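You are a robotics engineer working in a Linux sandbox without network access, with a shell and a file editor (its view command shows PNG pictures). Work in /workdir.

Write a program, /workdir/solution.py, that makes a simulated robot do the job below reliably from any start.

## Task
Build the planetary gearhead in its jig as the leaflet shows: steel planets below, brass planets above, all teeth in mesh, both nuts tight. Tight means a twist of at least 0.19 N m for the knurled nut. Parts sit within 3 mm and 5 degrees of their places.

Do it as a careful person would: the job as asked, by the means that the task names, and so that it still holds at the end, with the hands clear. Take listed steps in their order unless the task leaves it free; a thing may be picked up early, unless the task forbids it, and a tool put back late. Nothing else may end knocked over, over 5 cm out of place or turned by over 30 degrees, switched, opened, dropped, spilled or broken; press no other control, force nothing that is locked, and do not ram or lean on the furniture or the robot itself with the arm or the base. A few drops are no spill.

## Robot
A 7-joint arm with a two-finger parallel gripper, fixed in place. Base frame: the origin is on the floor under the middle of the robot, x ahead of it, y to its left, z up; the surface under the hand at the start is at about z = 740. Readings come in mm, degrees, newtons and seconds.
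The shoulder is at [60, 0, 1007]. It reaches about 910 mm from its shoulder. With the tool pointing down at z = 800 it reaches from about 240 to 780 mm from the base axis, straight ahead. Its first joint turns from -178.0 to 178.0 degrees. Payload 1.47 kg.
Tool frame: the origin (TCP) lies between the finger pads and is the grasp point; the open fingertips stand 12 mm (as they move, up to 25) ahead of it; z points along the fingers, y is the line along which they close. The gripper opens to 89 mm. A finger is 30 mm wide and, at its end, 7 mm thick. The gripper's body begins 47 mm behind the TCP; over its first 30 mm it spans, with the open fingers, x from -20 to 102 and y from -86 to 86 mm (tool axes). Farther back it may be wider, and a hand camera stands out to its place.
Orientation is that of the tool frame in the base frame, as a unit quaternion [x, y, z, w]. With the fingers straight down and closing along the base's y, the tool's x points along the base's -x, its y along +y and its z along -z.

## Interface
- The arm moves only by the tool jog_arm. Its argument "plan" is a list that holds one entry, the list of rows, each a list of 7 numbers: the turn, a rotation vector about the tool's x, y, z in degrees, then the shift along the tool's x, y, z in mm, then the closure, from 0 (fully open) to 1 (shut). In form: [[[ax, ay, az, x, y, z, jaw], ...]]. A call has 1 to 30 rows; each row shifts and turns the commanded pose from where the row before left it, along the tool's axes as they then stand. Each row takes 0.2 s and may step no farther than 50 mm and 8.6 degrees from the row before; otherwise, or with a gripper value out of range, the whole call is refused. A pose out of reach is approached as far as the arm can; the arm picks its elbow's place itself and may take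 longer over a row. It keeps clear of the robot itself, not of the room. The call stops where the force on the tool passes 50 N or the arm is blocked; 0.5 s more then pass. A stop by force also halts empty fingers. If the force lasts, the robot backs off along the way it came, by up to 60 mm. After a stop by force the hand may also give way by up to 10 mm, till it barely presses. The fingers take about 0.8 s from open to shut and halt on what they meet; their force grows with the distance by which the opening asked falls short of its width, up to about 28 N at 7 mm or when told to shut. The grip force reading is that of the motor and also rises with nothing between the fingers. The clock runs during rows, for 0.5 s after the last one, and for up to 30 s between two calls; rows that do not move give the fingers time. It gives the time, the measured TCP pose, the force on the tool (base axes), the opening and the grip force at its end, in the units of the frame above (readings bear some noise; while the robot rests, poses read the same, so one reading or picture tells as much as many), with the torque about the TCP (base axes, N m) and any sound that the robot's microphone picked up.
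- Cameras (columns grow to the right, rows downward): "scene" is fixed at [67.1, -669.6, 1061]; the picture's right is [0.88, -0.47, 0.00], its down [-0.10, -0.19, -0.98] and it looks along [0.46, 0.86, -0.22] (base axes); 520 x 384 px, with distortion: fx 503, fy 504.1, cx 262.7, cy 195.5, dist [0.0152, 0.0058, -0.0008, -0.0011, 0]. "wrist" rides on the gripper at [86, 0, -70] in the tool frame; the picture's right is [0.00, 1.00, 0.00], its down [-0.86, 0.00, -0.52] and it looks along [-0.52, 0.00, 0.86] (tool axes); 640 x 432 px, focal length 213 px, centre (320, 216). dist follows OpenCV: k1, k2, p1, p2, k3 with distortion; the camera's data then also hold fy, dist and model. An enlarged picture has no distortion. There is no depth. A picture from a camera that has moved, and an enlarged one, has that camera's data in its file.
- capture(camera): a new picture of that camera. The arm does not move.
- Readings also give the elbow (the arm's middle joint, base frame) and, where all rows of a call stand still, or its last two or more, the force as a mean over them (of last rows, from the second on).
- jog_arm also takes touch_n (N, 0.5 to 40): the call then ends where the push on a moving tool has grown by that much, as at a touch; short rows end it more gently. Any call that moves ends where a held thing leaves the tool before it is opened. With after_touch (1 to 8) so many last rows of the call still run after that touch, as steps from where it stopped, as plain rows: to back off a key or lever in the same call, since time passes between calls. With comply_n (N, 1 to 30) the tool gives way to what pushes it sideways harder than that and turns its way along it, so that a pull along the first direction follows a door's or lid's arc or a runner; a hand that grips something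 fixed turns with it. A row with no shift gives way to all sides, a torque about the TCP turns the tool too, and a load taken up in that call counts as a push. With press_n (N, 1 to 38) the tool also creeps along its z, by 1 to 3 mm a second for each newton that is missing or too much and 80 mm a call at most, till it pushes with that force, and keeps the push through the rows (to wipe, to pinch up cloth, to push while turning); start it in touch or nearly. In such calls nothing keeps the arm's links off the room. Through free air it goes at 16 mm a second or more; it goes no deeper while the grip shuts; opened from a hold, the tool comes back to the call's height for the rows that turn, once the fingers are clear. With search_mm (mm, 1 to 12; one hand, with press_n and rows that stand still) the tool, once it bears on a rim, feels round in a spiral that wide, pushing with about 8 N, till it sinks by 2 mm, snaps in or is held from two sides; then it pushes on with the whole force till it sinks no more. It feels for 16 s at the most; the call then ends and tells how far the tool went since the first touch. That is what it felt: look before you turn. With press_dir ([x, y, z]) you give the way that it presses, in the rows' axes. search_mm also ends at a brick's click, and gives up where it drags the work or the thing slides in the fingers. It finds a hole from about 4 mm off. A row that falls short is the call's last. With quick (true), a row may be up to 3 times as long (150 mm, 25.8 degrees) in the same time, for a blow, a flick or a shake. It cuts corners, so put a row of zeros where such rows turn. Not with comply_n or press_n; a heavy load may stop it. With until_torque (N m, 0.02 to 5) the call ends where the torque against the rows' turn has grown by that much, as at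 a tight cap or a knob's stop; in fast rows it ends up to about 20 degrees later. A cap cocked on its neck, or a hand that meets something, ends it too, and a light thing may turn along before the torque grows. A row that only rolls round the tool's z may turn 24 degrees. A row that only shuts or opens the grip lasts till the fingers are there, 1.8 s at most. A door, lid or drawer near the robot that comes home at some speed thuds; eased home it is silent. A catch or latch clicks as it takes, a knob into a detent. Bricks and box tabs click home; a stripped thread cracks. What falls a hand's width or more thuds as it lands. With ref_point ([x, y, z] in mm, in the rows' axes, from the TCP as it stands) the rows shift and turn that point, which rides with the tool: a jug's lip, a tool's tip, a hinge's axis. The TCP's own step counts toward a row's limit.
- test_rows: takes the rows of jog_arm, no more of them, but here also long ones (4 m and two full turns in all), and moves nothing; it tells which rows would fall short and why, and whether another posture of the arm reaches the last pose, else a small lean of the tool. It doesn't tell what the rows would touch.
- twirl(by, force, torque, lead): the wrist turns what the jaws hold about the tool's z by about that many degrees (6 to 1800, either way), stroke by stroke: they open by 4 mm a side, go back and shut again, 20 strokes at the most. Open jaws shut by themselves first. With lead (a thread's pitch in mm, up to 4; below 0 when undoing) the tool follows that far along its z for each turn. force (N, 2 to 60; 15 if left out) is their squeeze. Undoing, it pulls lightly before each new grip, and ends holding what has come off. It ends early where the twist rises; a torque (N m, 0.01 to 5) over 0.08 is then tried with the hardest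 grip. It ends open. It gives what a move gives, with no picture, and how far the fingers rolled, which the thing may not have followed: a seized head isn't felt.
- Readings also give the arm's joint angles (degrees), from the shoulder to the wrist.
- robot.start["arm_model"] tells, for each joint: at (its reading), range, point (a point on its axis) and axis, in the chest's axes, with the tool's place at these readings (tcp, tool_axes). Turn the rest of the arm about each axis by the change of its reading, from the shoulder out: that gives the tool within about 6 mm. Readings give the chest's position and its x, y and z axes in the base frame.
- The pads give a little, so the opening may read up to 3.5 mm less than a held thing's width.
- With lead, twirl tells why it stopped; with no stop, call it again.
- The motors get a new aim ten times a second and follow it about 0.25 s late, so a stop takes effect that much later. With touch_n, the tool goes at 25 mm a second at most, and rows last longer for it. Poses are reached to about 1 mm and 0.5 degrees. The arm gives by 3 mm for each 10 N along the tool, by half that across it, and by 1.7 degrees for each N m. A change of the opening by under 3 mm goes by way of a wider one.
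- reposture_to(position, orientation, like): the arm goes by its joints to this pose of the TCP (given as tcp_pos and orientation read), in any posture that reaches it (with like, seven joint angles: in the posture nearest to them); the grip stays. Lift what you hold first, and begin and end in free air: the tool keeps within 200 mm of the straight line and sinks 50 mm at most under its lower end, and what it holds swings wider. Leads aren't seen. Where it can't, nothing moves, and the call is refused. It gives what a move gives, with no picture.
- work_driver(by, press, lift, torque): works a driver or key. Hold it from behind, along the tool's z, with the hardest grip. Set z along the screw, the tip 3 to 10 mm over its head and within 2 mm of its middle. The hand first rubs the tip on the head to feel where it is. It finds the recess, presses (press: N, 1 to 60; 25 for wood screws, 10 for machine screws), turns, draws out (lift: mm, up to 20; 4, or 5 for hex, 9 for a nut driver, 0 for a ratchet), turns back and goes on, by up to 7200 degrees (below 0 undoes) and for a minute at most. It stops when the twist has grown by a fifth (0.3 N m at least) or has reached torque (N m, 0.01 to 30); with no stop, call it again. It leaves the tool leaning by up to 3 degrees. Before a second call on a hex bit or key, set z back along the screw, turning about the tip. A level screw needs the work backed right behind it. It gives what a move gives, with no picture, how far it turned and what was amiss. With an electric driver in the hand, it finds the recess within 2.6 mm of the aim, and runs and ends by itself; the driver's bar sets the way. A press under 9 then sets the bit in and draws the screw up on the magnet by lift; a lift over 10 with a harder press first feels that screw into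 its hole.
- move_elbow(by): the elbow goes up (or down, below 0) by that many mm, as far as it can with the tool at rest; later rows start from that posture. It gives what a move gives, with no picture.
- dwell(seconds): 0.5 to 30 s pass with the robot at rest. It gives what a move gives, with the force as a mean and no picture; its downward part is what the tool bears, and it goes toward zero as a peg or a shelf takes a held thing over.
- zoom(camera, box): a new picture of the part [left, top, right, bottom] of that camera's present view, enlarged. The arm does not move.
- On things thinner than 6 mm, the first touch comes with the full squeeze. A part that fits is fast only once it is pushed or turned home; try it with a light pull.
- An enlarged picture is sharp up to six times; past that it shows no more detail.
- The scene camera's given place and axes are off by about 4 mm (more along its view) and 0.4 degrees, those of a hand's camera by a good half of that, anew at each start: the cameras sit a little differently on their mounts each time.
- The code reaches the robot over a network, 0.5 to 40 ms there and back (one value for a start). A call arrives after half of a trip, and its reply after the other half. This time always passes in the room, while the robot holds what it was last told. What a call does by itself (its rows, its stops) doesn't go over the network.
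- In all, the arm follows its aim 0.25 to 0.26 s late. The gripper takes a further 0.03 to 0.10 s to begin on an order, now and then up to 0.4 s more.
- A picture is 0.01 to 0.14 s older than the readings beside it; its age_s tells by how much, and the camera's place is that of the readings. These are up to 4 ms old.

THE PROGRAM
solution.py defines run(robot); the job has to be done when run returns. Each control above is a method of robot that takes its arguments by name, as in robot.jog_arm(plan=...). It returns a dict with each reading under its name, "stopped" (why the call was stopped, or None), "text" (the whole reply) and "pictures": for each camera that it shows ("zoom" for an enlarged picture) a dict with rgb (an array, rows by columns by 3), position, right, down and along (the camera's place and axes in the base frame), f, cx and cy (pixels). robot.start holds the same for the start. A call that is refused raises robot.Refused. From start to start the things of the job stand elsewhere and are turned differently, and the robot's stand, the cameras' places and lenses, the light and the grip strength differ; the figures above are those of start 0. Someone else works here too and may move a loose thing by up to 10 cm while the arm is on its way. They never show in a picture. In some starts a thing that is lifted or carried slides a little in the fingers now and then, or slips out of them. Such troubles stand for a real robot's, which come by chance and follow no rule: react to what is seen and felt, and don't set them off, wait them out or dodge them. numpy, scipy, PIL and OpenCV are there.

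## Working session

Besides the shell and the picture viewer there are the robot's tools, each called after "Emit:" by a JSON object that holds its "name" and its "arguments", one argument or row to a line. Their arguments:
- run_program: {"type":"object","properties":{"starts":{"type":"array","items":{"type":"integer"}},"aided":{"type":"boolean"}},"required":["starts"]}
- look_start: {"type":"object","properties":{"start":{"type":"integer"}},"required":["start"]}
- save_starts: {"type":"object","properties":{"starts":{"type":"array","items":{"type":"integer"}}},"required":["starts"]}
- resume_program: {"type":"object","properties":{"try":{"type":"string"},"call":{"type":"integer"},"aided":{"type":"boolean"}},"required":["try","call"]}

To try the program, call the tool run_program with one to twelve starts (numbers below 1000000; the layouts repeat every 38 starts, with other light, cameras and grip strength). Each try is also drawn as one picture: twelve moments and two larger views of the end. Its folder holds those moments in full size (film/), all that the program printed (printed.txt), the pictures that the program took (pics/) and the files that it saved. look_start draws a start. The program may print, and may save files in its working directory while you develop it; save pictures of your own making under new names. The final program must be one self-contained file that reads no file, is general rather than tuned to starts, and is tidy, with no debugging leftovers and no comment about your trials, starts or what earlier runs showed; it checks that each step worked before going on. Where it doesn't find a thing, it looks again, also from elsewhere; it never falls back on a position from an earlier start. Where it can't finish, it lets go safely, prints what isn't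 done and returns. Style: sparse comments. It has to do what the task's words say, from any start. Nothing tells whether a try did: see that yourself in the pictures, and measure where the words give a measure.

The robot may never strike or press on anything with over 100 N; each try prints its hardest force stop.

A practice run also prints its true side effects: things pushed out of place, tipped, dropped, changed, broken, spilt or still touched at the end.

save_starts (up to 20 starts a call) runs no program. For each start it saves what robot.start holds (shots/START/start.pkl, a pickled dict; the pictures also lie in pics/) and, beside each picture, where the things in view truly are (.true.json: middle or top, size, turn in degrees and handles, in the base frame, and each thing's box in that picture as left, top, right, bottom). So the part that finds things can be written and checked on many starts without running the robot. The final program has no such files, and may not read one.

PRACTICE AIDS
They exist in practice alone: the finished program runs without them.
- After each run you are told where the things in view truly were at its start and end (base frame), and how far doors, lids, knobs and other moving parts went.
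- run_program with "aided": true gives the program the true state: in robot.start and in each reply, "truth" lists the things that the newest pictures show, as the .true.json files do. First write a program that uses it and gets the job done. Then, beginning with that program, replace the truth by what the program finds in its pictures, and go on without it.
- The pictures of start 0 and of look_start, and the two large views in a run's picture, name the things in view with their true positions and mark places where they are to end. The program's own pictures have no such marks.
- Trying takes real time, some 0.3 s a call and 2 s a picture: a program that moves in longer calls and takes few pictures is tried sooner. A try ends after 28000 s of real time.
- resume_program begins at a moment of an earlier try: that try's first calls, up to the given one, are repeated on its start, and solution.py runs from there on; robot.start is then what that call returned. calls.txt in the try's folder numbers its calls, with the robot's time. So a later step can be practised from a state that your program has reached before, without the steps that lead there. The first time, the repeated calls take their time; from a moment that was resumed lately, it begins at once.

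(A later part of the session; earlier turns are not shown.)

```bash
cd /workdir; cat dev/a_vision.py
```

```text
"""Builds the two-stage planetary gearhead in its jig, in the leaflet's order."""
import itertools
import re

import cv2
import numpy as np
from scipy.optimize import least_squares
from scipy.spatial.transform import Rotation

UP = np.array([0.0, 0.0, 1.0])
BENCH_Z = 740.0


# ---------------------------------------------------------------- geometry

def unit(v):
    return v / np.linalg.norm(v, axis=-1, keepdims=True)


def wrap(angle, period=360.0):
    return (angle + period / 2) % period - period / 2


def rot(vector):
    return Rotation.from_rotvec(vector, degrees=True).as_matrix()


def rotvec(matrix):
    return Rotation.from_matrix(matrix).as_rotvec(degrees=True)


def rot_z(angle):
    return rot([0, 0, angle])


def polar(radius, angle, z=0.0):
    return np.array([radius * np.cos(np.radians(angle)), radius * np.sin(np.radians(angle)), z])


def lean_of(axis):
    """Rotation vector of the shortest turn from straight up to the axis."""
    side = np.cross(UP, axis)
    size = np.linalg.norm(side)
    return side / max(size, 1e-9) * np.degrees(np.arctan2(size, axis[2]))


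class Pose:
    def __init__(self, p, R=None):
        self.p = np.array(p, float)
        self.R = np.eye(3) if R is None else np.array(R, float)

    def __mul__(self, other):
        return Pose(self.p + self.R @ other.p, self.R @ other.R)

    def inverse(self):
        return Pose(-self.R.T @ self.p, self.R.T)

    def apply(self, points):
        return np.asarray(points, float) @ self.R.T + self.p

    def shifted(self, by):
        return Pose(self.p + by, self.R)

    @property
    def yaw(self):
        R = rot(lean_of(self.R[:, 2])).T @ self.R
        return float(np.degrees(np.arctan2(R[1, 0], R[0, 0])))

    @property
    def tilt(self):
        return float(np.linalg.norm(lean_of(self.R[:, 2])))


def upright(p, yaw=0.0):
    return Pose(p, rot_z(yaw))


# ---------------------------------------------------------------- edge models

class Shape:
    """Edges of a part, in mm from the middle of its foot: steps, bright ridges and shaft outlines."""

    def __init__(self):
        self.points, self.tangents = np.zeros((0, 3)), np.zeros((0, 3))
        self.ridge = np.zeros(0, bool)
        self.shafts, self.solids = [], []

    def add(self, points, tangents, ridge=False):
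        self.points = np.vstack([self.points, points])
        self.tangents = np.vstack([self.tangents, np.broadcast_to(tangents, points.shape)])
        self.ridge = np.r_[self.ridge, np.full(len(points), ridge)]
        return self

    def arc(self, radius, z, count, at=(0, 0), start=0.0, end=360.0):
        a = np.radians(start + (np.arange(count) + 0.5) * (end - start) / count)
        points = np.c_[at[0] + radius * np.cos(a), at[1] + radius * np.sin(a), np.full(count, z)]
        return self.add(points, np.c_[-np.sin(a), np.cos(a), 0 * a])

    def line(self, a, b, count, ridge=False):
        a, b = np.array(a, float), np.array(b, float)
        return self.add(a + np.outer((np.arange(count) + 0.5) / count, b - a), unit(b - a), ridge)

    def teeth(self, number, first, inner, outer, z, count):
        for angle in first + np.arange(number) * 360 / number:
            self.line(polar(inner, angle, z), polar(outer, angle, z), count, ridge=True)
        return self

    def shaft(self, radius, low, high, count, at=(0, 0)):
        self.shafts.append((np.array([at[0], at[1], 0.0]), radius, np.linspace(low, high, count)))
        return self

    def solid(self, radius, low, high, at=(0, 0)):
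        self.solids.append((np.array(at[:2], float), radius - 0.3, np.array([[low + 0.3], [high - 0.3]])))
        return self

    def frame(self, x0, x1, y0, y1, z):
        for x in (x0, x1):
            self.line((x, y0 + 5, z), (x, y1 - 5, z), 16)
        for y in (y0, y1):
            self.line((x0 + 5, y, z), (x1 - 5, y, z), 32)
        return self

    def ear(self, z, side):
        self.line((47.9 * side, -5, z), (47.9 * side, 5, z), 6)
        for y in (7.9, -7.9):
            self.line((31 * side, y, z), (45 * side, y, z), 12)
        return self

    def eared(self, z):
        for side in (1, -1):
            self.arc(29.8, z, 36, start=90 * side - 72, end=90 * side + 72).ear(z, side)
        return self

    def seen_from(self, eye):
        points, tangents, ridge = [self.points], [self.tangents], [self.ridge]
        for centre, radius, heights in self.shafts:
            across = (eye - centre) * [1, 1, 0]
            if np.linalg.norm(across) < 0.25 * abs(eye[2] - heights[-1]):
                continue
            side = np.cross(UP, unit(across)) * radius
            for s in (1, -1):
                points.append(centre + s * side + np.outer(heights, UP))
                tangents.append(np.tile(UP, (len(heights), 1)))
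                ridge.append(np.zeros(len(heights), bool))
        points = np.vstack(points)
        ray, seen = eye - points, np.ones(len(points), bool)
        for centre, radius, ends in self.solids:
            enter, leave = np.sort((ends - points[:, 2]) / (ray[:, 2] + 1e-9), axis=0).clip(0, 1)
            off = points[:, :2] - centre
            t = np.clip(-(off * ray[:, :2]).sum(1) / ((ray[:, :2] ** 2).sum(1) + 1e-9), enter, leave)
            seen &= (leave <= enter) | (np.linalg.norm(off + t[:, None] * ray[:, :2], axis=1) > radius)
        return points[seen], np.vstack(tangents)[seen], np.concatenate(ridge)[seen]


PIN_RADIUS = 16.9
STUD = 40.0
JIG_TOP = 40.0


def planet_shape(shape, foot=0.0, at=(0, 0)):
    return shape.arc(6.58, foot + 12, 36, at).arc(3.43, foot + 12, 24, at)


def carrier_shape(top, loaded=()):
    """loaded: the numbers of the pins that bear a planet."""
    shape = Shape().solid(21.4, top - 8, top - 0.77)
    for angle in range(0, 360, 15):
        for radius, z in ((21.1, top), (21.6, top - 0.77), (21.6, top - 7.6)):
            shape.line(polar(radius, angle, z), polar(radius, angle + 15, z), 1 if loaded else 2)
    for i in range(3):
        at = polar(PIN_RADIUS, 120 * i)
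        if i in loaded:
            planet_shape(shape, top, at).solid(9.0, top - 1, top + 12, at)
        else:
            shape.arc(1.6, top + 11.45, 16, at).arc(2.5, top + 10.55, 16, at).arc(2.5, top, 16, at)
            shape.shaft(2.5, top + 2, top + 9, 6, at).solid(2.5, top - 1, top + 10.5, at)
    return shape


def make_shapes():
    planet = planet_shape(Shape()).teeth(12, 0, 7.2, 9.4, 11.8, 4)
    housing = Shape().eared(27.8).arc(12.85, 28, 36).arc(11.3, 28, 24).arc(7.9, 28, 24)
    ring = Shape().eared(21.2).arc(27.3, 21.4, 60).teeth(36, 5, 24.2, 26.2, 21.0, 2)
    cover = Shape().eared(9.9).arc(17.58, 12.1, 60)
    for s in (1, -1):
        housing.shaft(2.5, 35, 75, 10, (STUD * s, 0))
        ring.arc(3.6, 21.4, 16, (STUD * s, 0))
        cover.arc(3.6, 10, 16, (STUD * s, 0))
    shaft = Shape().arc(4.1, 33.1, 24).arc(4.7, 33.1, 24).arc(5.95, 14, 60).solid(5.95, 0, 31.6)
    sun = Shape().arc(4.7, 33.1, 24).arc(5.95, 31.6, 24).arc(5.95, 14, 24).shaft(5.95, 17, 29, 8)
    sun.teeth(12, 0, 7.2, 9.4, 13.8, 4).solid(5.95, 0, 31.6)
    jig = Shape().arc(18.75, JIG_TOP, 48).frame(-73.5, 73.5, -46.7, 46.7, 10)
    for s in (1, -1):
        for v in (8.73, 14.92, -8.73, -14.92):
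            jig.line((34.5 * s, v, JIG_TOP + 4), (45.5 * s, v, JIG_TOP + 4), 8)
    stand = Shape().arc(10.5, 24, 30).arc(6.6, 24, 20, (-80.5, 0)).frame(-108, 32, -26, 42, 23.5)
    return {'jig': jig, 'stand': stand, 'housing': housing, 'output': carrier_shape(52.2), 'middle': carrier_shape(20.4), 'steel': planet,
            'brass': planet, 'ring': ring, 'sun': sun, 'shaft': shaft,
            'gear': Shape().arc(7.8, 12, 36).arc(8.2, 5, 36).solid(6.3, 0, 33).solid(8.0, 0, 12), 'cover': cover,
            'nut': Shape().arc(12.05, 20, 60).arc(3.35, 20, 24)}


SHAPES = make_shapes()


# ---------------------------------------------------------------- pictures

class View:
    def __init__(self, picture, mount):
        self.rgb = np.asarray(picture['rgb'])
        self.f, self.centre = float(picture['f']), np.array([picture['cx'], picture['cy']], float)
        u, _, v = np.linalg.svd(np.array([picture['right'], picture['down'], picture['along']], float).T)
        self.told = Pose(picture['position'], u @ v)
        self.size = np.array(self.rgb.shape[1::-1], float)
        self.smooth = cv2.GaussianBlur(self.rgb.astype(np.float32), (0, 0), 0.8)
        self.tool = None
        self.correct(mount)

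    def correct(self, mount):
        self.camera = self.told * Pose(mount[:3], rot(mount[3:]))

    def depth(self, points):
        return (points - self.camera.p) @ self.camera.R[:, 2]

    def project(self, points):
        d = (points - self.camera.p) @ self.camera.R
        return self.centre + self.f * d[..., :2] / np.maximum(d[..., 2:], 1e-3)

    def on_plane(self, pixels, z):
        pixels = np.asarray(pixels, float)
        rays = np.concatenate([(pixels - self.centre) / self.f, np.ones(pixels.shape[:-1] + (1,))], -1)
        rays = rays @ self.camera.R.T
        return self.camera.p + rays * (z - self.camera.p[2]) / np.minimum(rays[..., 2:], -1e-3)

    def inside(self, pixels, margin=1.0):
        return np.all((pixels >= margin) & (pixels <= self.size - 1 - margin), axis=-1)

    def sample(self, pixels, image=None):
        grid = pixels.reshape(-1, pixels.shape[-2], 2).astype(np.float32)
        image = self.smooth if image is None else image
        out = cv2.remap(image, grid, None, cv2.INTER_LINEAR, borderMode=cv2.BORDER_REPLICATE)
        return out.reshape(pixels.shape[:-1] + image.shape[2:])

    def response(self, points, tangents, ridge, offsets):
        """Edge strength (0 to 1) at offsets (mm) across model edges; also their pixels, normals and px per mm."""
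        pixels = self.project(points)
        along = unit(self.project(points + 0.1 * tangents) - pixels + 1e-9)
        normal = np.stack([along[..., 1], -along[..., 0]], -1)
        scale = self.f / np.maximum(self.depth(points), 1.0)
        at = pixels[..., None, :] + normal[..., None, :] * (scale[..., None] * offsets)[..., None]
        reach = np.where(ridge, np.maximum(0.45 * scale, 1.5), 1.0)
        step = (normal * reach[..., None])[..., None, :]
        left, middle, right = self.sample(at - step), self.sample(at), self.sample(at + step)
        line = np.maximum((middle - np.maximum(left, right)).sum(-1), 0) / 1.7
        strength = np.where(ridge[..., None], line, np.linalg.norm(right - left, axis=-1))
        return strength / (strength + 12.0) * self.inside(at, 3), pixels, normal, scale


def match(shape, view, pose, reach):
    """Model points that have an edge within reach (mm), with that edge's pixel, normal and weight."""
    points, tangents, ridge = shape.seen_from(pose.inverse().apply(view.camera.p))
    offsets = np.linspace(-reach, reach, 2 * int(np.clip(reach / 0.06, 6, 30)) + 1)
    g, pixels, normal, scale = view.response(pose.apply(points), tangents @ pose.R.T, ridge, offsets)
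    peak = (g[:, 1:-1] >= g[:, :-2]) & (g[:, 1:-1] > g[:, 2:])
    rated = g[:, 1:-1] * peak * (1 - 0.5 * (offsets[1:-1] / reach) ** 2)
    k, i = rated.argmax(1) + 1, np.arange(len(points))
    a, b, c = g[i, k - 1], g[i, k], g[i, k + 1]
    shift = offsets[k] + (offsets[1] - offsets[0]) * np.clip(0.5 * (a - c) / (a - 2 * b + c - 1e-9), -1, 1)
    weight = b * (rated.max(1) > 0.15)
    return points, pixels + normal * (shift * scale)[:, None], normal, weight, shift


STANDING = (50, 50, 0.01, 0.01, 0.01, 50)
FREE = (50, 50, 50, 50, 50, 50)


def refine(shape, views, pose, sigma=STANDING, reaches=(1.2, 0.8, 0.5, 0.35, 0.35), axes=np.eye(3)):
    """Fits the pose to the edges. sigma: how far it may shift (mm) and turn (degrees) along and about axes."""
    first = pose
    pivot = shape.points.mean(0) * UP
    prior = 0.15 / (np.array(sigma, float) * np.r_[1, 1, 1, np.full(3, np.pi / 180)])
    for reach in reaches:
        found = [match(shape, view, pose, reach) for view in views]
        for _ in range(3):
            middle = pose.apply(pivot)
            gone = np.r_[axes.T @ (middle - first.apply(pivot)), axes.T @ np.radians(rotvec(pose.R @ first.R.T))]
            rows, errors = [np.diag(prior)], [-prior * gone]
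            for view, (points, pixels, normal, weight, _) in zip(views, found):
                world = pose.apply(points)
                now = view.project(world)
                slope = np.c_[normal, -((now - view.centre) * normal).sum(1) / view.f] @ view.camera.R.T
                error = ((pixels - now) * normal).sum(1) * view.depth(world) / view.f
                w = np.sqrt(weight / (1 + (error / (0.35 * reach)) ** 2))
                rows.append(np.c_[slope @ axes, np.cross(world - middle, slope) @ axes] * w[:, None])
                errors.append(error * w)
            step = np.linalg.lstsq(np.vstack(rows), np.concatenate(errors), rcond=None)[0]
            R = rot(np.degrees(axes @ step[3:])) @ pose.R
            pose = Pose(middle + axes @ step[:3] - R @ pivot, R)
    return pose, support(shape, views, pose)


def support(shape, views, pose):
    """Mean strength of the edges that lie on the model."""
    parts = []
    for view in views:
        _, _, _, weight, shift = match(shape, view, pose, 0.6)
        parts.append(weight * np.exp(-(shift / 0.3) ** 2))
    return float(np.concatenate(parts).mean())


def rate(shape, view, poses, slack=0.0):
    """Mean edge strength on the model for each of some poses that lie close together."""
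    points, tangents, ridge = shape.seen_from(poses[len(poses) // 2].inverse().apply(view.camera.p))
    R, p = np.array([q.R for q in poses]), np.array([q.p for q in poses])
    offsets = np.array([-slack, 0, slack]) if slack else np.zeros(1)
    out = []
    for i in range(0, len(poses), 60):
        turn = R[i:i + 60].transpose(0, 2, 1)
        g = view.response(points @ turn + p[i:i + 60, None], tangents @ turn, ridge[None], offsets)[0]
        out.append(g.max(-1).mean(-1))
    return np.concatenate(out)


def best_of(shape, views, poses, slack=0.15):
    return poses[int(np.argmax(sum(rate(shape, view, poses, slack) for view in views)))]


def spread(span, step):
    return np.arange(-span, span + step / 2, step)


def turned(pose, span, step):
    return [pose * upright([0, 0, 0], a) for a in spread(span, step)]


def shifted(poses, span, step, axes=np.eye(3)[:, :2]):
    return [pose.shifted(axes @ [a, b]) for pose in poses for a in spread(span, step) for b in spread(span, step)]


# ---------------------------------------------------------------- the jig and the camera's mount

LOCATORS = [np.array([[s * u, t * v, JIG_TOP + z] for u in (34.15, 45.95)
                      for v, z in ((8.73, 0.4), (14.92, 0.4), (14.92, 6), (10.1, 6), (8.73, 3.8))])
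            for s in (1, -1) for t in (1, -1)]


def yellowness(rgb):
    rgb = rgb.astype(np.float32)
    return (rgb[..., 0] + rgb[..., 1]) / 2 - rgb[..., 2]


def outside(corners, pixels):
    """Signed distance of pixels from the convex outline of the corners."""
    hull = corners[cv2.convexHull(corners.astype(np.float32), returnPoints=False)[:, 0]]
    side = unit(np.roll(hull, -1, 0) - hull)
    normal = np.c_[side[:, 1], -side[:, 0]]
    normal *= np.sign(((hull - hull.mean(0)) * normal).sum(1))[:, None]
    return ((pixels[:, None] - hull) * normal).sum(-1).max(1)


def locator_outlines(view, jig):
    yellow = yellowness(view.rgb)
    out = []
    for corners in LOCATORS:
        pixels = view.project(jig.apply(corners))
        size = np.ptp(pixels, axis=0).max()
        if not view.inside(pixels, 0.4 * size).all():
            continue
        low = np.maximum(pixels.min(0) - 0.6 * size, 0).astype(int)
        high = (pixels.max(0) + 0.6 * size).astype(int)
        patch = cv2.resize(yellow[low[1]:high[1], low[0]:high[0]], None, fx=4, fy=4, interpolation=cv2.INTER_CUBIC)
        level = np.percentile(patch, 97)
        area = cv2.contourArea(cv2.convexHull(pixels.astype(np.float32)))
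        mask = (patch > 0.35 * level).astype(np.uint8)
        for contour in cv2.findContours(mask, cv2.RETR_EXTERNAL, cv2.CHAIN_APPROX_NONE)[0]:
            if level > 25 and 0.85 < cv2.contourArea(contour) / 16 / area < 1.15:
                edge = (contour[::max(1, len(contour) // 40), 0] + 0.5) / 4 - 0.5 + low
                if np.linalg.norm(edge.mean(0) - pixels.mean(0)) < 0.55 * size:
                    out.append((corners, edge))
    return out


def calibrate(views, jig, mount):
    """The jig's pose and the error of the camera's mount, from the locators seen from all sides."""
    x = np.r_[jig.p, jig.yaw, mount]
    sigma = np.r_[1e3, 1e3, 3.0, 1e3, 2.0, 2.0, 2.0, 0.3, 0.3, 0.3]
    usual = np.r_[jig.p[:2], BENCH_Z, jig.yaw, np.zeros(6)]

    def errors(x, outlines):
        pose, out = upright(x[:3], x[3]), [(x - usual) / sigma * 0.3]
        for view, seen in zip(views, outlines):
            view.correct(x[4:])
            scale = view.depth(pose.apply(UP * JIG_TOP)) / view.f
            out += [outside(view.project(pose.apply(corners)), edge) * scale for corners, edge in seen]
        return np.concatenate(out)

    for _ in range(2):
        errors(x, [[] for _ in views])
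        outlines = [locator_outlines(view, upright(x[:3], x[3])) for view in views]
        fit = least_squares(errors, x, args=(outlines,), loss='soft_l1', f_scale=0.3)
        x = fit.x
    return upright(x[:3], x[3]), x[4:], sum(map(len, outlines)), float(np.median(np.abs(fit.fun)))
```

```bash
cd /workdir; cat dev/b_arm.py dev/b_parts.py
```

```text
# ---------------------------------------------------------------- the arm

OPEN = 89.0
SHOULDER = np.array([60.0, 0.0, 1007.0])
FLIP = np.diag([1.0, -1.0, -1.0])
CAMERA = np.array([85.6, 0.0, -70.0])
LEVEL = np.zeros(3)
ROLL_LIMIT = 160.0
STRETCH = (150.0, 638.0)


class Trouble(Exception):
    """A step went wrong and may be tried again."""


class Lost(Exception):
    """The job cannot go on."""


def tip_ahead(gap):
    """How far the fingertips stand ahead of the TCP."""
    return np.sqrt(55.0 ** 2 - (gap / 2 - 9.0) ** 2) - 30.0


def azimuth(p):
    return float(np.degrees(np.arctan2(p[1] - SHOULDER[1], p[0] - SHOULDER[0])))


def hand_boxes(shut, wide):
    """Room that the hand needs between two openings: x from, x to, |y| from, |y| to, farthest z."""
    tip, out = max(tip_ahead(shut), tip_ahead(wide)), wide / 2
    boxes = [(-15, 15, shut / 2, out + 7, tip), (-11, 11, shut / 2, out + 14, tip - 8.5),
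             (-24, 30, -1, 52, -47), (28, 104, -1, 22, -47), (-48, 104, -1, 56, -77)]
    for rise in range(0, 36, 4):
        outer = min(out + 16 + (rise + 2) * (1.58 - 0.01 * wide), 58 + 0.33 * wide)
        boxes.append((-13, 13, shut / 2 - rise, outer, tip - 41 - rise))
    return np.array(boxes, float)


def clearance(tool, boxes, points):
    """Least distance (below 0: overlap) of the points from the hand, as it comes along its z."""
    local = (points - tool.p) @ tool.R
    local = local[(np.abs(local[:, 1]) < 110) & (np.abs(local[:, 0] - 28) < 100)]
    if not len(local):
        return 25.0
    x, y, z = local[:, :1], np.abs(local[:, 1:2]), local[:, 2:]
    apart = np.stack([np.maximum(boxes[:, 0] - x, x - boxes[:, 1]), np.maximum(boxes[:, 2] - y, y - boxes[:, 3]),
                      z - boxes[:, 4]])
    distance = np.linalg.norm(np.maximum(apart, 0), axis=0) + np.minimum(apart.max(0), 0)
    return float(min(distance.min(), 25.0))


def lowest(tool, boxes):
    """Height of the hand's lowest corner."""
    x, y, z = tool.R[2]
    return float((tool.p[2] + np.minimum(x * boxes[:, 0], x * boxes[:, 1]) - abs(y) * boxes[:, 3] + z * boxes[:, 4]).min())


class Aim(Pose):
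    """A tool pose. The heading of the tool's x is not wrapped, so it also fixes the wrist's roll."""

    def __init__(self, p, heading, lean=LEVEL):
        self.heading, self.lean = float(heading), np.array(lean, float)
        super().__init__(p, rot(lean) @ rot_z(heading) @ FLIP)

    @staticmethod
    def of(pose, near=None):
        near = azimuth(pose.p) if near is None else near
        turned = Pose(pose.p, pose.R @ FLIP)
        return Aim(pose.p, near + wrap(turned.yaw - near), lean_of(turned.R[:, 2]))

    def shifted(self, by):
        return Aim(self.p + by, self.heading, self.lean)

    def at_height(self, z):
        return self.shifted(UP * (z - self.p[2]))

    def backed(self, by):
        return self.shifted(-by * self.R[:, 2])

    def toward(self, other, t, turn=None):
        turn = t if turn is None else turn
        return Aim(self.p + t * (other.p - self.p), self.heading + turn * (other.heading - self.heading),
                   self.lean + turn * (other.lean - self.lean))

    def stretch(self):
        """Distance of the wrist from the shoulder."""
        flange = self.p - 247.0 * self.R[:, 2]
        inward = SHOULDER - flange
        inward = unit(inward - (inward @ self.R[:, 2]) * self.R[:, 2])
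        return float(np.linalg.norm(flange + 76.0 * inward - SHOULDER))

    def in_reach(self):
        return STRETCH[0] < self.stretch() < STRETCH[1] - 4 and abs(azimuth(self.p) - self.heading) <= ROLL_LIMIT

    def pulled_in(self):
        """The nearest aim at this height that the arm reaches."""
        turn = azimuth(self.p)
        aim = Aim(self.p, turn + np.clip(self.heading - turn, -ROLL_LIMIT, ROLL_LIMIT), self.lean)
        for _ in range(3):
            aim = aim.shifted(polar(np.clip(aim.stretch(), *STRETCH) - aim.stretch(), turn))
        return aim


class Arm:
    """pose is the last reading; aim is the commanded pose, from which rows go on."""

    def __init__(self, robot):
        self.robot = robot
        self.mount, self.offset = np.zeros(6), np.zeros(3)
        self.jaw, self.sightings = 0.0, []
        self.read(robot.start)
        view = self.view(robot.start['pictures']['wrist'])
        self.focal, self.centre, self.size = view.f, view.centre, view.size

    def read(self, reply, expected=None, steady=False):
        measured = Pose(reply['tcp_pos'] + self.offset, Rotation.from_quat(reply['orientation']).as_matrix())
        self.joints = reply['joint angles']
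        self.pose = Aim.of(measured, azimuth(measured.p) - self.joints[6] if expected is None else expected.heading)
        self.gap = float(reply['finger_gap'])
        self.force = np.array(reply.get('mean force', reply['force']), float)
        self.reply = reply
        self.stopped = reply['stopped'] or ('out of reach' if 'out of reach' in reply['text'] else '')
        if expected is None or self.stopped or np.linalg.norm(rotvec(expected.R.T @ measured.R)) > 0.8:
            self.aim = self.pose
        else:
            steady = steady and np.linalg.norm(expected.p - measured.p) < 1.3
            self.aim = expected.toward(self.pose, 0.4 if steady else 1.0, 0.3)

    def view(self, picture):
        """The picture as a view. The readings are brought into line with the camera's places, which lie a bit off."""
        view, tool = View(picture, self.mount), self.pose
        self.sightings.append(np.r_[view.told.p - tool.apply(CAMERA) + self.offset, rotvec(tool.R.T @ view.told.R)])
        mean = np.mean(self.sightings, axis=0)
        change, self.offset = mean[:3] - self.offset, mean[:3]
        self.pose, self.aim = self.pose.shifted(change), self.aim.shifted(change)
        self.camera = Pose(CAMERA, rot(mean[3:]))
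        view.tool = view.told * self.camera.inverse()
        return view

    def run(self, rows, **options):
        rows = np.array(rows, float)
        for i in range(0, len(rows), 30):
            batch, expected = rows[i:i + 30], self.aim
            for row in batch:
                expected = Aim.of(expected * Pose(row[3:6], rot(row[:3])), expected.heading)
            steady = 'comply_n' in options or not batch[:, :6].any()
            self.read(self.robot.jog_arm(plan=[batch.tolist()], **options), expected, steady)
            if self.stopped:
                return

    def still(self, count=1):
        return [[0, 0, 0, 0, 0, 0, self.jaw]] * count

    def rows_through(self, aims, step, turn=8.0):
        rows, last = [], self.aim
        for aim in aims:
            tipping = np.linalg.norm(aim.lean - last.lean)
            count = max(np.linalg.norm(aim.p - last.p) / step, (abs(aim.heading - last.heading) + tipping) / turn)
            count = max(1, int(np.ceil(count)))
            previous = last
            for i in range(count):
                here = last.toward(aim, (i + 1) / count)
                change = previous.inverse() * here
                rows.append([*rotvec(change.R), *change.p, self.jaw])
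                previous = here
            last = aim
        return rows

    def move(self, *aims, step=40.0, **options):
        self.run(self.rows_through(aims, step) + self.still(), **options)

    def glide(self, aim, step=5.0, comply=30.0, **options):
        """A short move in the compliant mode, which lands more exactly."""
        self.run(self.rows_through([aim], step, 3.0), comply_n=comply, **options)

    def settle(self, aim):
        for _ in range(3):
            self.glide(aim)
            if np.linalg.norm((aim.p - self.aim.p) * [1, 1, 0.5]) < 0.25:
                return

    def press(self, force, rows, **options):
        self.run(self.still(rows), press_n=force, **options)

    def set_gap(self, gap):
        self.jaw = float(np.clip(1 - gap / OPEN, 0, 1))
        self.run(self.still(2))

    def unwind(self, aim):
        """Goes by the joints to the aim, with the elbow up."""
        turn = azimuth(aim.p)
        try:
            self.read(self.robot.reposture_to(
                position=aim.p.tolist(), orientation=Rotation.from_matrix(aim.R).as_quat().tolist(),
                like=[turn, 0.0, 0.0, 110.0, 0.0, 70.0, turn - aim.heading]), aim)
        except self.robot.Refused:
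            self.move(aim)

    def look(self, point, radius):
        """An enlarged picture of the ball about the point."""
        d = (self.pose * self.camera).inverse().apply(point)
        middle = self.centre + self.focal * d[:2] / d[2]
        half = radius * self.focal * np.linalg.norm(d) / d[2] ** 2
        half = np.clip(half / self.size[1], 1 / 12, 0.5) * self.size
        middle = np.clip(middle, half, self.size - half)
        box = [int(round(v)) for v in (*(middle - half), *(middle + half))]
        return self.view(self.robot.zoom(camera='wrist', box=box)['pictures']['zoom'])


# ---------------------------------------------------------------- the parts

def disc_points(radius, z, at=(0, 0), step=3.0):
    out = [[at[0], at[1], z]]
    for r in np.arange(radius, 0.1, -2 * step):
        out += [polar(r, a, z) + [at[0], at[1], 0] for a in np.linspace(0, 360, int(6.3 * r / step) + 5)[1:]]
    return np.array(out)


def box_points(x0, x1, y0, y1, z, step=4.0):
    x, y = np.meshgrid(np.linspace(x0, x1, int((x1 - x0) / step) + 2), np.linspace(y0, y1, int((y1 - y0) / step) + 2))
    return np.c_[x.ravel(), y.ravel(), np.full(x.size, z)]


def eared_points(z):
    return np.vstack([disc_points(30, z), box_points(29, 48, -8, 8, z), box_points(-48, -29, -8, 8, z)])


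def carrier_points(top):
    pins = [disc_points(2.5, top + 11.6, polar(PIN_RADIUS, a)) for a in (0, 120, 240)]
    return np.vstack([disc_points(21.3, top)] + pins)


class Body:
    """A part as seen from any side, made of cylinders (radius, from, to, ribs, place) and rims (radius, height).

    lathe has only the edges that do not turn with the part; points lie on its surface.
    """

    def __init__(self, cylinders, rims=(), ears=()):
        self.shape, self.lathe, points = Shape(), Shape(), []
        for radius, low, high, ribs, *at in cylinders:
            count, place = int(8 * np.sqrt(radius)), at or (0, 0)
            for shape in [self.shape] + [self.lathe] * (not at):
                shape.solid(radius, low, high, place).arc(radius, low, count, place).arc(radius, high, count, place)
                shape.shaft(radius, low + 1.5, high - 1.5, int(np.sqrt(4 * (high - low))), place)
                for angle in np.linspace(0, 360, ribs, endpoint=False):
                    shape.line(polar(radius, angle, low + 1.5), polar(radius, angle, high - 1.5), 3)
            points += [disc_points(radius, z, place) for z in np.linspace(low, high, int((high - low) / 6) + 2)]
        for (radius, z), shape in itertools.product(rims, (self.shape, self.lathe)):
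            shape.arc(radius, z, int(8 * np.sqrt(radius)))
        for z, side in itertools.product(ears, (1, -1)):
            self.shape.ear(z, side).solid(8, *ears, (side * STUD, 0))
            points.append(box_points(29, 48, -8, 8, z) * [side, 1, 1])
        self.points = np.vstack(points)
        self.middle = UP * self.points[:, 2].max() / 2


def pins_on(top):
    return [(2.5, top, top + 11, 0, *polar(PIN_RADIUS, a)[:2]) for a in (0, 120, 240)]


PLANET_BODY = Body([(9.3, 0.3, 11.7, 12)], [(6.58, 0), (6.58, 12), (3.4, 0), (3.4, 12)])
BODIES = {
    'housing': Body([(18.3, 0, 14, 0), (29.9, 14, 28, 0), (2.6, 28, 95, 0, STUD, 0), (2.6, 28, 95, 0, -STUD, 0)],
                    [(12.85, 28), (7.9, 28)], (14, 28)),
    'output': Body([(6, 0, 44.2, 0), (21.5, 44.4, 52, 0), *pins_on(52.2)]),
    'middle': Body([(9.3, 0.3, 12.4, 12), (21.5, 12.6, 20.2, 0), *pins_on(20.4)], [(6.58, 0)]),
    'steel': PLANET_BODY, 'brass': PLANET_BODY,
    'ring': Body([(29.9, 0, 21.4, 0)], [(27.3, 0), (27.3, 21.4)], (0, 21.4)),
    'sun': Body([(9.3, 0.3, 14, 12), (5.95, 14, 32.2, 0)], [(6.58, 0)]),
    'cover': Body([(29.9, 0, 10, 0)], [(17.58, 12.1)], (0, 10)),
    'nut': Body([(7, 0, 9, 0), (12.3, 9, 20, 12)], [(3.35, 0), (3.35, 20)])}


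def either_end(*angles):
    return [a + end for a in angles for end in (0, 180)]


class Kind:
    """A kind of thing; lengths in mm from the middle of its foot.

    face: height of its main face; circles: radii of round edges there; patch: radii between which it has its colour;
    period: the turn after which it looks the same; usual: how crisply its model fits as a rule; tops: upper surface;
    width: between the fingers; tip: height of the fingertips; grips: headings of the hand.
    """

    def __init__(self, name, label, count, colour, face, circles, patch, period, usual, tops,
                 width=0.0, tip=0.0, grips=()):
        self.label, self.count, self.colour, self.face = label, count, colour, face
        self.circles, self.patch, self.period, self.usual, self.tops = circles, patch, period, usual, tops
        self.width, self.tip, self.grips = width, tip, grips
        self.name, self.shape, self.body = name, SHAPES[name], BODIES.get(name)
        self.radius = float(np.hypot(tops[:, 0], tops[:, 1]).max())
        self.height = float(tops[:, 2].max())


ANY = list(range(0, 360, 15))
ON_FLATS = [a + 7.5 for a in ANY]
BETWEEN_TEETH = list(range(15, 360, 30))
CLEAR_OF_EARS = either_end(0, 12, -12, 24, -24, 36, -36)
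STUD_TOPS = np.vstack([disc_points(3, 95, (s * STUD, 0)) for s in (1, -1)])
PLANET_TOPS = disc_points(9.65, 12, step=2)

JIG = Kind('jig', 'jig', 1, 'grey', JIG_TOP, (18.75,), (20, 24), 180, 0.4,
           np.vstack([box_points(-49, 49, -25.5, 25.5, JIG_TOP), box_points(-73.5, 73.5, -47, 47, 13),
                      box_points(34, 46, -15, 15, JIG_TOP + 6), box_points(-46, -34, -15, 15, JIG_TOP + 6)]))
STAND = Kind('stand', 'carrier stand', 1, 'blue', 24, (10.5,), (14, 22), 360, 0.5, box_points(-108, 32, -26, 42, 24))
HOUSING = Kind('housing', 'output housing', 1, 'blue', 28, (29.8, 12.85, 7.9), (17, 27), 180, 0.37,
               np.vstack([eared_points(28), STUD_TOPS]), 60, 17, either_end(0, 10, -10))
OUTPUT = Kind('output', 'output carrier', 1, 'grey', 52.2, (21.3,), (2, 12), 120, 0.33,
              carrier_points(52.2), 42.6, 46, ON_FLATS)
MIDDLE = Kind('middle', 'middle carrier', 1, 'grey', 20.4, (21.3,), (2, 12), 120, 0.33,
              carrier_points(20.4), 42.6, 15, ON_FLATS)
STEEL = Kind('steel', 'steel planet', 3, 'grey', 12, (6.58, 3.4), (4.2, 5.8), 30, 0.4,
             PLANET_TOPS, 19, 4.5, BETWEEN_TEETH)
BRASS = Kind('brass', 'brass planet', 3, 'brass', 12, (6.58, 3.4), (4.2, 5.8), 30, 0.45,
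             PLANET_TOPS, 19, 4.5, BETWEEN_TEETH)
RING = Kind('ring', 'toothed ring', 2, 'grey', 21.4, (29.8, 27.3), (28.2, 29), 180, 0.46,
            eared_points(21.5), 60, 6, CLEAR_OF_EARS)
SUN = Kind('sun', 'sun gear', 1, 'grey', 32.5, (5.2,), (0.5, 3), 30, 0.27,
           np.vstack([disc_points(9.65, 14), disc_points(6, 33)]), 12, 18, ANY)
COVER = Kind('cover', 'input cover', 1, 'blue', 11, (29.8, 17.58), (20, 27), 180, 0.47,
             np.vstack([eared_points(10), disc_points(17.6, 12)]), 60, 2, CLEAR_OF_EARS)
NUT = Kind('nut', 'knurled nut', 2, 'brass', 20, (12.08, 3.2), (4.5, 10.5), 15, 0.5, disc_points(12.5, 20), 25, 9, ANY)
PARTS = (HOUSING, OUTPUT, MIDDLE, STEEL, BRASS, RING, SUN, COVER, NUT)


class Part:
    """fit: 1 where its model fits the pictures as well as usual; astray: it has fallen or rests on other things."""

    def __init__(self, kind, pose, fit=1.0, astray=False):
        self.kind, self.pose, self.fit, self.astray = kind, pose, fit, astray

    @property
    def face(self):
        return self.pose.apply(UP * self.kind.face)

    @property
    def tops(self):
        return self.pose.apply(self.kind.tops)

    def covers(self, other, view):
        """Whether the other's middle lies within this one's outline, in the view or from straight above."""
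        outline = self.pose.apply(self.kind.tops[self.kind.tops[:, 2] < self.kind.face + 15])
        if outside(outline[:, :2], other.face[None, :2])[0] < 0:
            return True
        if self.kind in (JIG, STAND) and other.kind in (OUTPUT, MIDDLE):
            return False
        return outside(view.project(outline), view.project(other.face[None]))[0] < 0

    def clashes(self, other, view):
        if self.astray or other.astray:
            return self.kind.colour == other.kind.colour and np.linalg.norm(self.face - other.face) < 6
        return self.covers(other, view) or other.covers(self, view)


def grip_of(kind, heading, offset=0.0, lean=0.0, at=None, width=None):
    """The tool's pose in the part's frame. lean tips the fingers toward the heading; at: where their tips go."""
    if at is None:
        at = UP * max(kind.tip, 1.5 + 15 * np.sin(np.radians(lean)))
    return Aim(at - polar(offset, heading), heading, polar(-lean, heading + 90)).backed(tip_ahead(width or kind.width))
```

```bash
cd /workdir; cat dev/b_find.py; cat /tmp/tumble.py /tmp/t.py; cat dev/drops.py dev/lib.py dev/z_log.py
```

```text
# ---------------------------------------------------------------- finding things

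class Plan:
    """A square grid over a piece of the bench."""

    def __init__(self, low, high, step):
        self.step = step
        self.xy = np.stack(np.meshgrid(np.arange(low[0], high[0], step), np.arange(low[1], high[1], step)), -1)

    @staticmethod
    def under(view, step):
        corners = view.on_plane(np.array([[0, 0], [0, 1], [1, 0], [1, 1]]) * view.size, BENCH_Z)[:, :2]
        below = view.camera.p[:2]
        return Plan(np.maximum(corners.min(0), below - 380), np.minimum(corners.max(0), below + 380), step)

    def at(self, z):
        return np.dstack([self.xy, np.broadcast_to(z, self.xy.shape[:2])])

    def draw(self, view, z, image):
        pixels = view.project(self.at(z))
        return view.sample(pixels, image), view.inside(pixels, 2)


def edge_field(rgb):
    """Edge strength (0 to 1) times the cosine and the sine of twice the edges' direction."""
    gx, gy = cv2.Sobel(rgb, -1, 1, 0) / 4, cv2.Sobel(rgb, -1, 0, 1) / 4
    c, s = cv2.transform(gx * gx - gy * gy, np.ones((1, 3))), cv2.transform(gx * gy, np.full((1, 3), 2.0))
    size = np.sqrt(cv2.magnitude(c, s)) + 1e-3
    return [v / (size * (size + 12.0)) for v in (c, s)]


def circle_score(field, radii):
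    n = int(max(radii)) + 3
    x, y = np.meshgrid(np.arange(-n, n + 1.0), np.arange(-n, n + 1.0))
    band = sum(np.exp(-((np.hypot(x, y) - r) / 0.7) ** 2) / np.sqrt(r) for r in radii)
    band, turn = band / band.sum(), 2 * np.arctan2(y, x)
    return sum(cv2.filter2D(f, -1, (band * w).astype(np.float32), borderType=cv2.BORDER_CONSTANT)
               for f, w in zip(field, (np.cos(turn), np.sin(turn))))


def colour_name(rgb):
    r, g, b = rgb + 6.0
    if r > 1.22 * b and r > 0.92 * g:
        return 'brass'
    if b > 1.22 * max(r, g):
        return 'blue'
    return 'green' if g > 1.2 * r and g > b else 'grey'


def colour_at(view, points):
    return np.median(view.sample(view.project(points)), axis=0)


def has_colour(view, kind, pose):
    face = [polar(r, a, kind.face) for r in np.linspace(*kind.patch, 3) for a in range(5, 360, 20)]
    colour = colour_at(view, pose.apply(face))
    if kind is SUN:
        gear = SHAPES['gear'].seen_from(pose.inverse().apply(view.camera.p))[0]
        if colour_at(view, pose.apply(gear)).sum() > 0.45 * colour.sum():
            return False
    return colour_name(colour) == kind.colour


def crispness(shape, view, pose):
    """Edge strength across the model's edges less that along them, so that clutter counts for nothing."""
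    points, tangents, ridge = shape.seen_from(pose.inverse().apply(view.camera.p))
    points, tangents = pose.apply(points), tangents @ pose.R.T
    seen = view.inside(view.project(points), 5)
    across = view.response(points, tangents, ridge, np.array([-0.15, 0, 0.15]))[0].max(-1)
    along = view.response(points, np.cross(tangents, unit(points - view.camera.p)), ridge & False, np.zeros(1))[0]
    return float((np.where(ridge, across, across - along[:, 0]) * seen).sum() / max(seen.sum(), 0.7 * len(seen)))


def shows(view, part):
    """Whether the view takes in the part's middle, from steeply enough."""
    rim = part.face + [polar(min(part.kind.radius, 22), a) for a in range(0, 360, 60)]
    return view.inside(view.project(rim), 3).all() and unit(view.camera.p - part.face)[2] > 0.74


def candidates(view, kinds, foot, least):
    """Things of these kinds that the round edges and the colours in the view suggest."""
    plan, fields, out = Plan.under(view, 0.7), {}, []
    for kind in kinds:
        z = foot + round(kind.face)
        if z not in fields:
            rgb, seen = plan.draw(view, z, view.smooth)
            fields[z] = [f * seen for f in edge_field(rgb)]
        score = circle_score(fields[z], np.array(kind.circles) / plan.step)
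        peaks = np.argwhere((score >= cv2.dilate(score, np.ones((15, 15)))) & (score > least))
        parts = [Part(kind, upright([*plan.xy[i, j], foot]), score[i, j]) for i, j in peaks]
        parts = [p for p in parts if shows(view, p) and has_colour(view, kind, p.pose)]
        out += sorted(parts, key=lambda p: -p.fit)[:kind.count + 5]
    return out


def judge(part, views, sigma=STANDING, reaches=(1.2, 0.8, 0.5), shape=None):
    """Fits the part to all views that show it, and rates the fit."""
    shape, views = shape or part.kind.shape, [v for v in views if shows(v, part)]
    if not views:
        return Part(part.kind, part.pose, 0.0)
    pose, _ = refine(shape, views, part.pose, sigma, reaches)
    fits = [crispness(shape, v, pose) * has_colour(v, part.kind, pose) for v in views]
    return Part(part.kind, pose, (np.mean(fits) * 0.8 + max(fits) * 0.2) / part.kind.usual, part.astray)


def face_about(part, view):
    kind = part.kind
    part.pose = best_of(kind.shape, [view], turned(part.pose, kind.period / 2, min(3.0, 90 / kind.radius)), 0.3)


def recognise(views, kinds, foot, known=(), propped=False):
    """Rated guesses at the things in the views; a propped thing may stand a little raised and tilted."""
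    out = list(known)
    for view in views:
        for part in candidates(view, kinds, foot, 0.3 if propped else 0.38):
            kind = part.kind
            if any(p.kind is kind and p.fit > 0.7 and np.linalg.norm(p.pose.p - part.pose.p) < 4 for p in out):
                continue
            face_about(part, view)
            if propped:
                part = judge(part, [view], (50, 50, 5, 5, 5, 50), (2.0, 1.2, 0.8, 0.5))
            if crispness(kind.shape, view, part.pose) > 0.25 * kind.usual:
                out.append(judge(part, views, FREE, (3.0, 2.0, 1.2, 0.8, 0.5)) if propped else judge(part, views))
    return out


def recognise_raised(views, kind, bench):
    """Guesses at a part that stands about upright on other things, from a pair of views."""
    out = []
    for view in views:
        seen = []
        found = [p for z in range(0, 125, 9) for p in candidates(view, [kind], bench + z, 0.3)]
        for part in sorted(found, key=lambda p: -p.fit):
            ray = unit(part.face - view.camera.p)
            if len(seen) == 10 or any(np.linalg.norm(ray - other) < 0.012 for other in seen):
                continue
            seen.append(ray)
            face_about(part, view)
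            part.pose = best_of(kind.shape, views, [part.pose.shifted(ray * d) for d in spread(30, 1.5)], 0.4)
            part.astray = True
            out.append(judge(part, views, FREE, (3.0, 2.0, 1.2, 0.8, 0.5)))
    return [p for p in out if p.fit > 0.65 and p.pose.p[2] > bench - 4]


def sort_out(guesses, views, counts, rank):
    """The best guesses that do not explain the same spot, no more of a kind than there are."""
    out = []
    for part in sorted(guesses, key=rank, reverse=True):
        view = min(views, key=lambda v: np.linalg.norm(v.camera.p - part.face))
        rivals = [p for p in out if np.linalg.norm(p.face - part.face) < 150]
        if (part.fit > 0.5 and sum(p.kind is part.kind for p in out) < counts[part.kind]
                and not any(p.clashes(part, view) for p in rivals)):
            out.append(part)
    return out


class Ground:
    """Where bare bench has been seen, and the tall things (leaflet, bin) behind it."""

    def __init__(self):
        self.plan = Plan((150, -750), (1100, 750), 2.0)
        self.bare = np.zeros(self.plan.xy.shape[:2], bool)
        self.yellow = self.bare.copy()
        self.tall = np.zeros((0, 3))

    def add(self, views):
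        for view in views:
            rgb, seen = self.plan.draw(view, BENCH_Z, cv2.GaussianBlur(view.smooth, (0, 0), 1.0) + 10)
            rough = cv2.morphologyEx(np.log(rgb), cv2.MORPH_GRADIENT, np.ones((3, 3))).max(-1) > 0.16
            count, patch = cv2.connectedComponents((seen & ~rough).astype(np.uint8), connectivity=4)
            green = (rgb[..., 1] > 1.2 * rgb[..., 0]) & (rgb[..., 1] > rgb[..., 2])
            size, greens = np.bincount(patch.ravel(), minlength=count), np.bincount(patch[green], minlength=count)
            self.bare |= ((size > 500) & (greens > 0.25 * size))[patch] & (patch > 0)
            self.yellow |= seen & (rgb[..., :2].min(-1) > 1.7 * rgb[..., 2])
        disc = cv2.getStructuringElement(cv2.MORPH_ELLIPSE, (41, 41))
        covered = cv2.morphologyEx((~self.bare).astype(np.uint8), cv2.MORPH_OPEN, disc) > 0
        behind = covered & (self.plan.xy[..., 0] > 740)
        inward = cv2.distanceTransform(behind.astype(np.uint8), cv2.DIST_L2, 5) * self.plan.step
        height = np.minimum(2.3 * inward, 300)
        walls = cv2.morphologyEx((self.yellow & behind).astype(np.uint8), cv2.MORPH_OPEN, np.ones((7, 7)))
        height = np.maximum(height, 110.0 * cv2.dilate(walls, np.ones((9, 9))))
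        self.tall = self.plan.at(BENCH_Z + height)[::3, ::3][((height > 0) & (inward < 150))[::3, ::3]]


class Hold:
    """How a part sits between the fingers. pose is in the tool's frame.

    One picture tells depth poorly, so depth is taken from the moment of the grip unless the part has slid since.
    """

    def __init__(self, part, view, width):
        self.kind, self.width = part.kind, width
        self.shape = SHAPES['shaft'] if part.kind is SUN else part.kind.shape
        self.spin = 0.01 if part.kind in (SUN, NUT) else 6
        pose = self.fit(view, turned(part.pose, self.spin, 2), 1.6, False)
        self.pose, self.crisp = view.tool.inverse() * pose, crispness(self.shape, view, pose)
        self.bias = self.fit(view, [pose], 0, True).inverse() * pose

    def fit(self, view, poses, span, free):
        pose = best_of(self.shape, [view], shifted(poses, span, 0.4, view.tool.R[:, :2]), 0.16)
        depth = 3.0 if self.kind is not SUN else 0.2
        sigma = (50, 50, depth, 0.3, 4, self.spin) if free else (50, 50, 0.02, 0.2, 0.2, self.spin)
        return refine(self.shape, [view], pose, sigma, (0.8, 0.5, 0.35, 0.35), view.tool.R)[0]

    def update(self, view):
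        """Measures anew; returns by how many degrees the part has tipped, or 90 if it cannot be made out."""
        old = view.tool * self.pose
        pose = self.fit(view, turned(old, self.spin, 2), 1.2, False)
        crisp = crispness(self.shape, view, pose)
        if np.linalg.norm(pose.p - old.p) > 0.4 or crisp < 0.7 * self.crisp:
            middle = Pose(old.apply(UP * self.kind.face))
            tipped = [middle * Pose([0, 0, 0], rot(a * view.tool.R[:, 1])) * middle.inverse() * old
                      for a in spread(24, 8)]
            tries = [self.fit(view, poses, 4.0, True) for poses in ([pose], tipped)]
            fits = [crispness(self.shape, view, p) * w for p, w in zip(tries, (1.0, 0.9))]
            pose, crisp = tries[int(np.argmax(fits))] * self.bias, max(fits)
        if crisp < 0.5 * self.crisp:
            return 90.0
        self.pose = view.tool.inverse() * pose
        return Pose(pose.p, old.R.T @ pose.R).tilt


def axes_round(step):
    """Turns that point a part's axis evenly in all directions."""
    return [rot(polar(tilt, a)) for tilt in np.linspace(0, 180, 2 * round(90 / step) + 1)
            for a in np.linspace(0, 360, int(360 / step * np.sin(np.radians(tilt))) + 1, endpoint=False)]


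class Sketch:
    """A view's edges, coarse and smeared, to rate rough poses quickly."""

    def __init__(self, view, spot):
        self.view, self.shrink = view, min(1.0, view.depth(spot) / view.f / 0.6)
        small = cv2.resize(view.smooth, None, fx=self.shrink, fy=self.shrink, interpolation=cv2.INTER_AREA)
        self.field = cv2.GaussianBlur(np.dstack(edge_field(small)), (0, 0), 1.5)

    def rate(self, shape, pose, shifts):
        view = self.view
        points, tangents, _ = shape.seen_from(pose.inverse().apply(view.camera.p))
        points = pose.apply(points)
        along = view.project(points + tangents @ pose.R.T) - view.project(points)
        turn = 2 * np.arctan2(along[:, 1], along[:, 0])
        d = np.float32((points - view.camera.p) @ view.camera.R).T[:, None] + np.float32(shifts @ view.camera.R).T[..., None]
        x, y = d[:2] * (np.float32(view.f * self.shrink) / d[2]) + np.float32((view.centre + 0.5) * self.shrink - 0.5)[:, None, None]
        field = cv2.remap(self.field, x, y, cv2.INTER_LINEAR).reshape(len(shifts), -1)
        return field @ np.float32(np.c_[-np.cos(turn), -np.sin(turn)].ravel()) / np.sqrt(len(points))


def recognise_fallen(views, kind, spot, span, ground):
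    """Guesses at a part in any attitude, within span of the spot and with its lowest point near that height."""
    body, sketches = kind.body, [Sketch(view, spot) for view in views]
    shifts = np.array([[x, y, 0] for x in spread(span, 2) for y in spread(span, 2) if np.hypot(x, y) < 1.15 * span])
    rough = []
    for R in axes_round(np.clip(250 / np.linalg.norm(body.lathe.points - body.middle, axis=1).max(), 9, 18)):
        pose = Pose([*(spot - R @ body.middle)[:2], ground - (body.points @ R[2]).min()], R)
        score = sum(sketch.rate(body.lathe, pose, shifts) for sketch in sketches)
        rough.append((score.max(), pose.shifted(shifts[score.argmax()])))
    tried, out = [], []
    for _, pose in sorted(rough, key=lambda guess: -guess[0]):
        if len(tried) == 10:
            break
        if any(q.R[:, 2] @ pose.R[:, 2] > 0.94 and np.linalg.norm(q.apply(body.middle) - pose.apply(body.middle)) < 6 for q in tried):
            continue
        tried.append(pose)
        pose = refine(body.lathe, views, pose, (9, 9, 4, 9, 9, 9), (3.0, 2.0, 1.2, 0.8))[0]
        spins = turned(pose, kind.period / 2, 3)
        pose = spins[int(np.argmax([sum(rate(body.shape, view, [p], 0.3)[0] for view in views) for p in spins]))]
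        pose = refine(body.shape, views, pose, FREE, (1.2, 0.8, 0.5))[0]
        out.append(Part(kind, pose, np.mean([crispness(body.shape, view, pose) for view in views]), True))
    return sorted(out, key=lambda p: -p.fit)
exec(open('/workdir/dev/drops.py').read());exec(open('/tmp/tumble.py').read())
C=drop_cases();ims=[];rng=np.random.default_rng(0)
sel=[int(a) for a in sys.argv[1:]] or range(len(C))
res={}
for i in sel:
    c=C[i];k=c['kind'];t=time.time()
    ground={1:764,6:764,23:764,26:748}.get(i,740)
    out=recognise_fallen(c['views'],k,c['centre']+np.r_[rng.uniform(-14,14,2),0],24,ground)
    p=out[0];res[i]=(p.pose.p,p.pose.R)
    m=p.pose.apply(k.body.middle)
    rival=[q for q in out if np.linalg.norm(q.pose.apply(k.body.middle)-m)>4 or (abs(q.pose.R[:,2]@p.pose.R[:,2]) if k.name in('steel','brass','ring') else q.pose.R[:,2]@p.pose.R[:,2])<.95]
    print(i,k.name,'tilt %d/%.1f'%(c['tilt'],p.pose.tilt),m-c['centre'],'low %.1f'%(p.pose.apply(k.body.points)[:,2].min()-740),'fit %.2f'%p.fit,'rival',['%.2f@%d'%(q.fit,q.pose.tilt) for q in rival[:2]],'%.1fs'%(time.time()-t),flush=True)
    v=c['views'][0];im=bright(v.rgb);P=k.body.shape.seen_from(p.pose.inverse().apply(v.camera.p))[0]
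    for q in v.project(p.pose.apply(P)): cv2.circle(im,tuple(int(x) for x in np.round(q*16)),8,(255,0,0),-1,cv2.LINE_AA,4)
    im=crop(v,c['centre'],max(k.radius,k.height/2)*1.3+4,256,im);cv2.putText(im,'%d'%i,(4,16),0,.55,(255,255,0),2);ims.append(im)
montage(ims,7,1);pickle.dump(res,open('/tmp/res.pkl','wb'))
exec(open('/workdir/dev/lib.py').read())
def drop_cases(runs=('016_start0','016_start9','016_start13')):
    out=[]
    for r in runs:
        L,F=loadrun(r)
        for f in F:
            if f[0]=='drop':
                v0=View(picture(L,f[2]),np.zeros(6));m=v0.told.inverse()*Pose(f[3],f[4]);mount=np.r_[m.p,rotvec(m.R)]
                ns=[f[2]]
                while len(ns)<4: ns.insert(0,prev_zoom(L,ns[0]))
                views=[View(picture(L,n),mount) for n in ns]
                st=L[0][2];off=np.array(st['pictures']['wrist']['position'])-tcp_at(L,0).apply(CAMERA)
                out.append(dict(run=r,n=f[2],kind=KINDS[f[1]],centre=f[5]+off,tilt=Pose(f[5],f[6]).yaw%360,views=views,off=off,truth=L[f[2]][2]['truth']))
    return out
def crop(v,c,r,size=240,im=None):
    im=bright(v.rgb) if im is None else im
    q=v.project(c);s=r*v.f/v.depth(c);k=size/2/s
    return cv2.warpAffine(im,np.array([[k,0,size/2-k*q[0]],[0,k,size/2-k*q[1]]]),(size,size),flags=cv2.INTER_CUBIC)
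import json,time
exec(open('/workdir/dev/show.py').read().split("if __name__")[0])
for f in ('b_arm','b_parts','b_find'): exec(open('/workdir/dev/%s.py'%f).read())
np.set_printoptions(precision=2,suppress=True,linewidth=220)
NAMES = {'output housing': ('housing', 0), 'output carrier': ('output', 90), 'middle carrier': ('middle', 90), 'sun gear': ('sun', 15),
         'steel planet gear': ('steel', 0), 'brass planet gear': ('brass', 0), 'toothed ring': ('ring', 0), 'input cover': ('cover', 0), 'knurled nut': ('nut', 0)}
def truth(L,n=0): return [(NAMES[t['name']][0],np.array(t['centre'][:2]),t['yaw']+NAMES[t['name']][1]) for t in L[n][2]['truth'] if t['name'] in NAMES]
def zooms(L):
    st=L[0][2];off=np.array(st['pictures']['wrist']['position'])-Pose(st['tcp_pos'],Rotation.from_quat(st['orientation']).as_matrix()).apply(CAMERA)
    return [(n,View(picture(L,n),np.zeros(6))) for n in range(1,len(L)) if L[n][0]=='zoom' and L[n][1]['camera']=='wrist']
def loadrun(name): return pickle.load(open('/workdir/runs/%s/log.pkl'%name,'rb'))

KINDS={k.name:k for k in PARTS+(JIG,STAND)}
def tcp_at(L,n):
    while isinstance(L[n][2],str) or 'tcp_pos' not in L[n][2]: n-=1
    o=L[n][2];return Pose(o['tcp_pos'],Rotation.from_quat(o['orientation']).as_matrix())
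def fit_view(L,f,n=None):
    """view n with the same correction as the logged fit f"""
    v0=View(picture(L,f[2]),np.zeros(6));true=Pose(f[3],f[4])
    if n is None: v0.camera=true;return v0
    v=View(picture(L,n),np.zeros(6))
    st=L[0][2];off=np.array(st['pictures']['wrist']['position'])-tcp_at(L,0).apply(CAMERA)
    m=v0.told.shifted(-off).inverse()*true
    v.camera=v.told.shifted(-off)*m
    return v
def prev_zoom(L,n):
    n-=1
    while L[n][0]!='zoom': n-=1
    return n


# ---- development logging
import pickle as _pk, time as _time, os as _os
np.set_printoptions(precision=2, suppress=True, linewidth=220)
_LOG = []
_FITS = []


class _Rec:
    def __init__(self, robot, replay=None, upto=0):
        self._r, self.Refused = robot, robot.Refused
        self._replay, self._upto, self._n = replay, upto, 0
        self.start = replay[0][2] if replay else robot.start
        _LOG.append(('start', {}, self.start))

    def __getattr__(self, name):
        def call(**k):
            self._n += 1
            if self._n <= self._upto:
                n, _, out = self._replay[self._n]
                assert n == name, ('replay differs', self._n, n, name)
                if isinstance(out, str):
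                    _LOG.append((name, k, out))
                    raise self.Refused(out)
                out = dict(out)
                out['pictures'] = {c: dict(p, rgb=cv2.imdecode(p['rgb'], 1)) for c, p in out['pictures'].items()}
            else:
                try:
                    out = getattr(self._r, name)(**k)
                except self.Refused as e:
                    _LOG.append((name, k, str(e)))
                    raise
            keep = dict(out)
            keep['pictures'] = {c: dict(p, rgb=cv2.imencode('.png', np.asarray(p['rgb']))[1]) for c, p in out.get('pictures', {}).items()}
            _LOG.append((name, k, keep))
            return out
        return call


def note(*a):
    print('[%d]' % (len(_LOG) - 1), *[round(float(x), 2) if isinstance(x, (float, np.floating)) else x for x in a])


def keep_fit(tag, kind, view, pose):
    _FITS.append((tag, kind, len(_LOG) - 1, view.camera.p, view.camera.R, pose.p, pose.R))


_run = run


def run(robot):
    replay = _pk.load(open(REPLAY[0], 'rb'))[0] if REPLAY else None
    t = _time.time()
    try:
        _run(_Rec(robot, replay, REPLAY[1] if REPLAY else 0))
    finally:
        _pk.dump((_LOG, _FITS), open('log.pkl', 'wb'))
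        print('real', round(_time.time() - t), 's, cpu', round(_time.process_time()))
```

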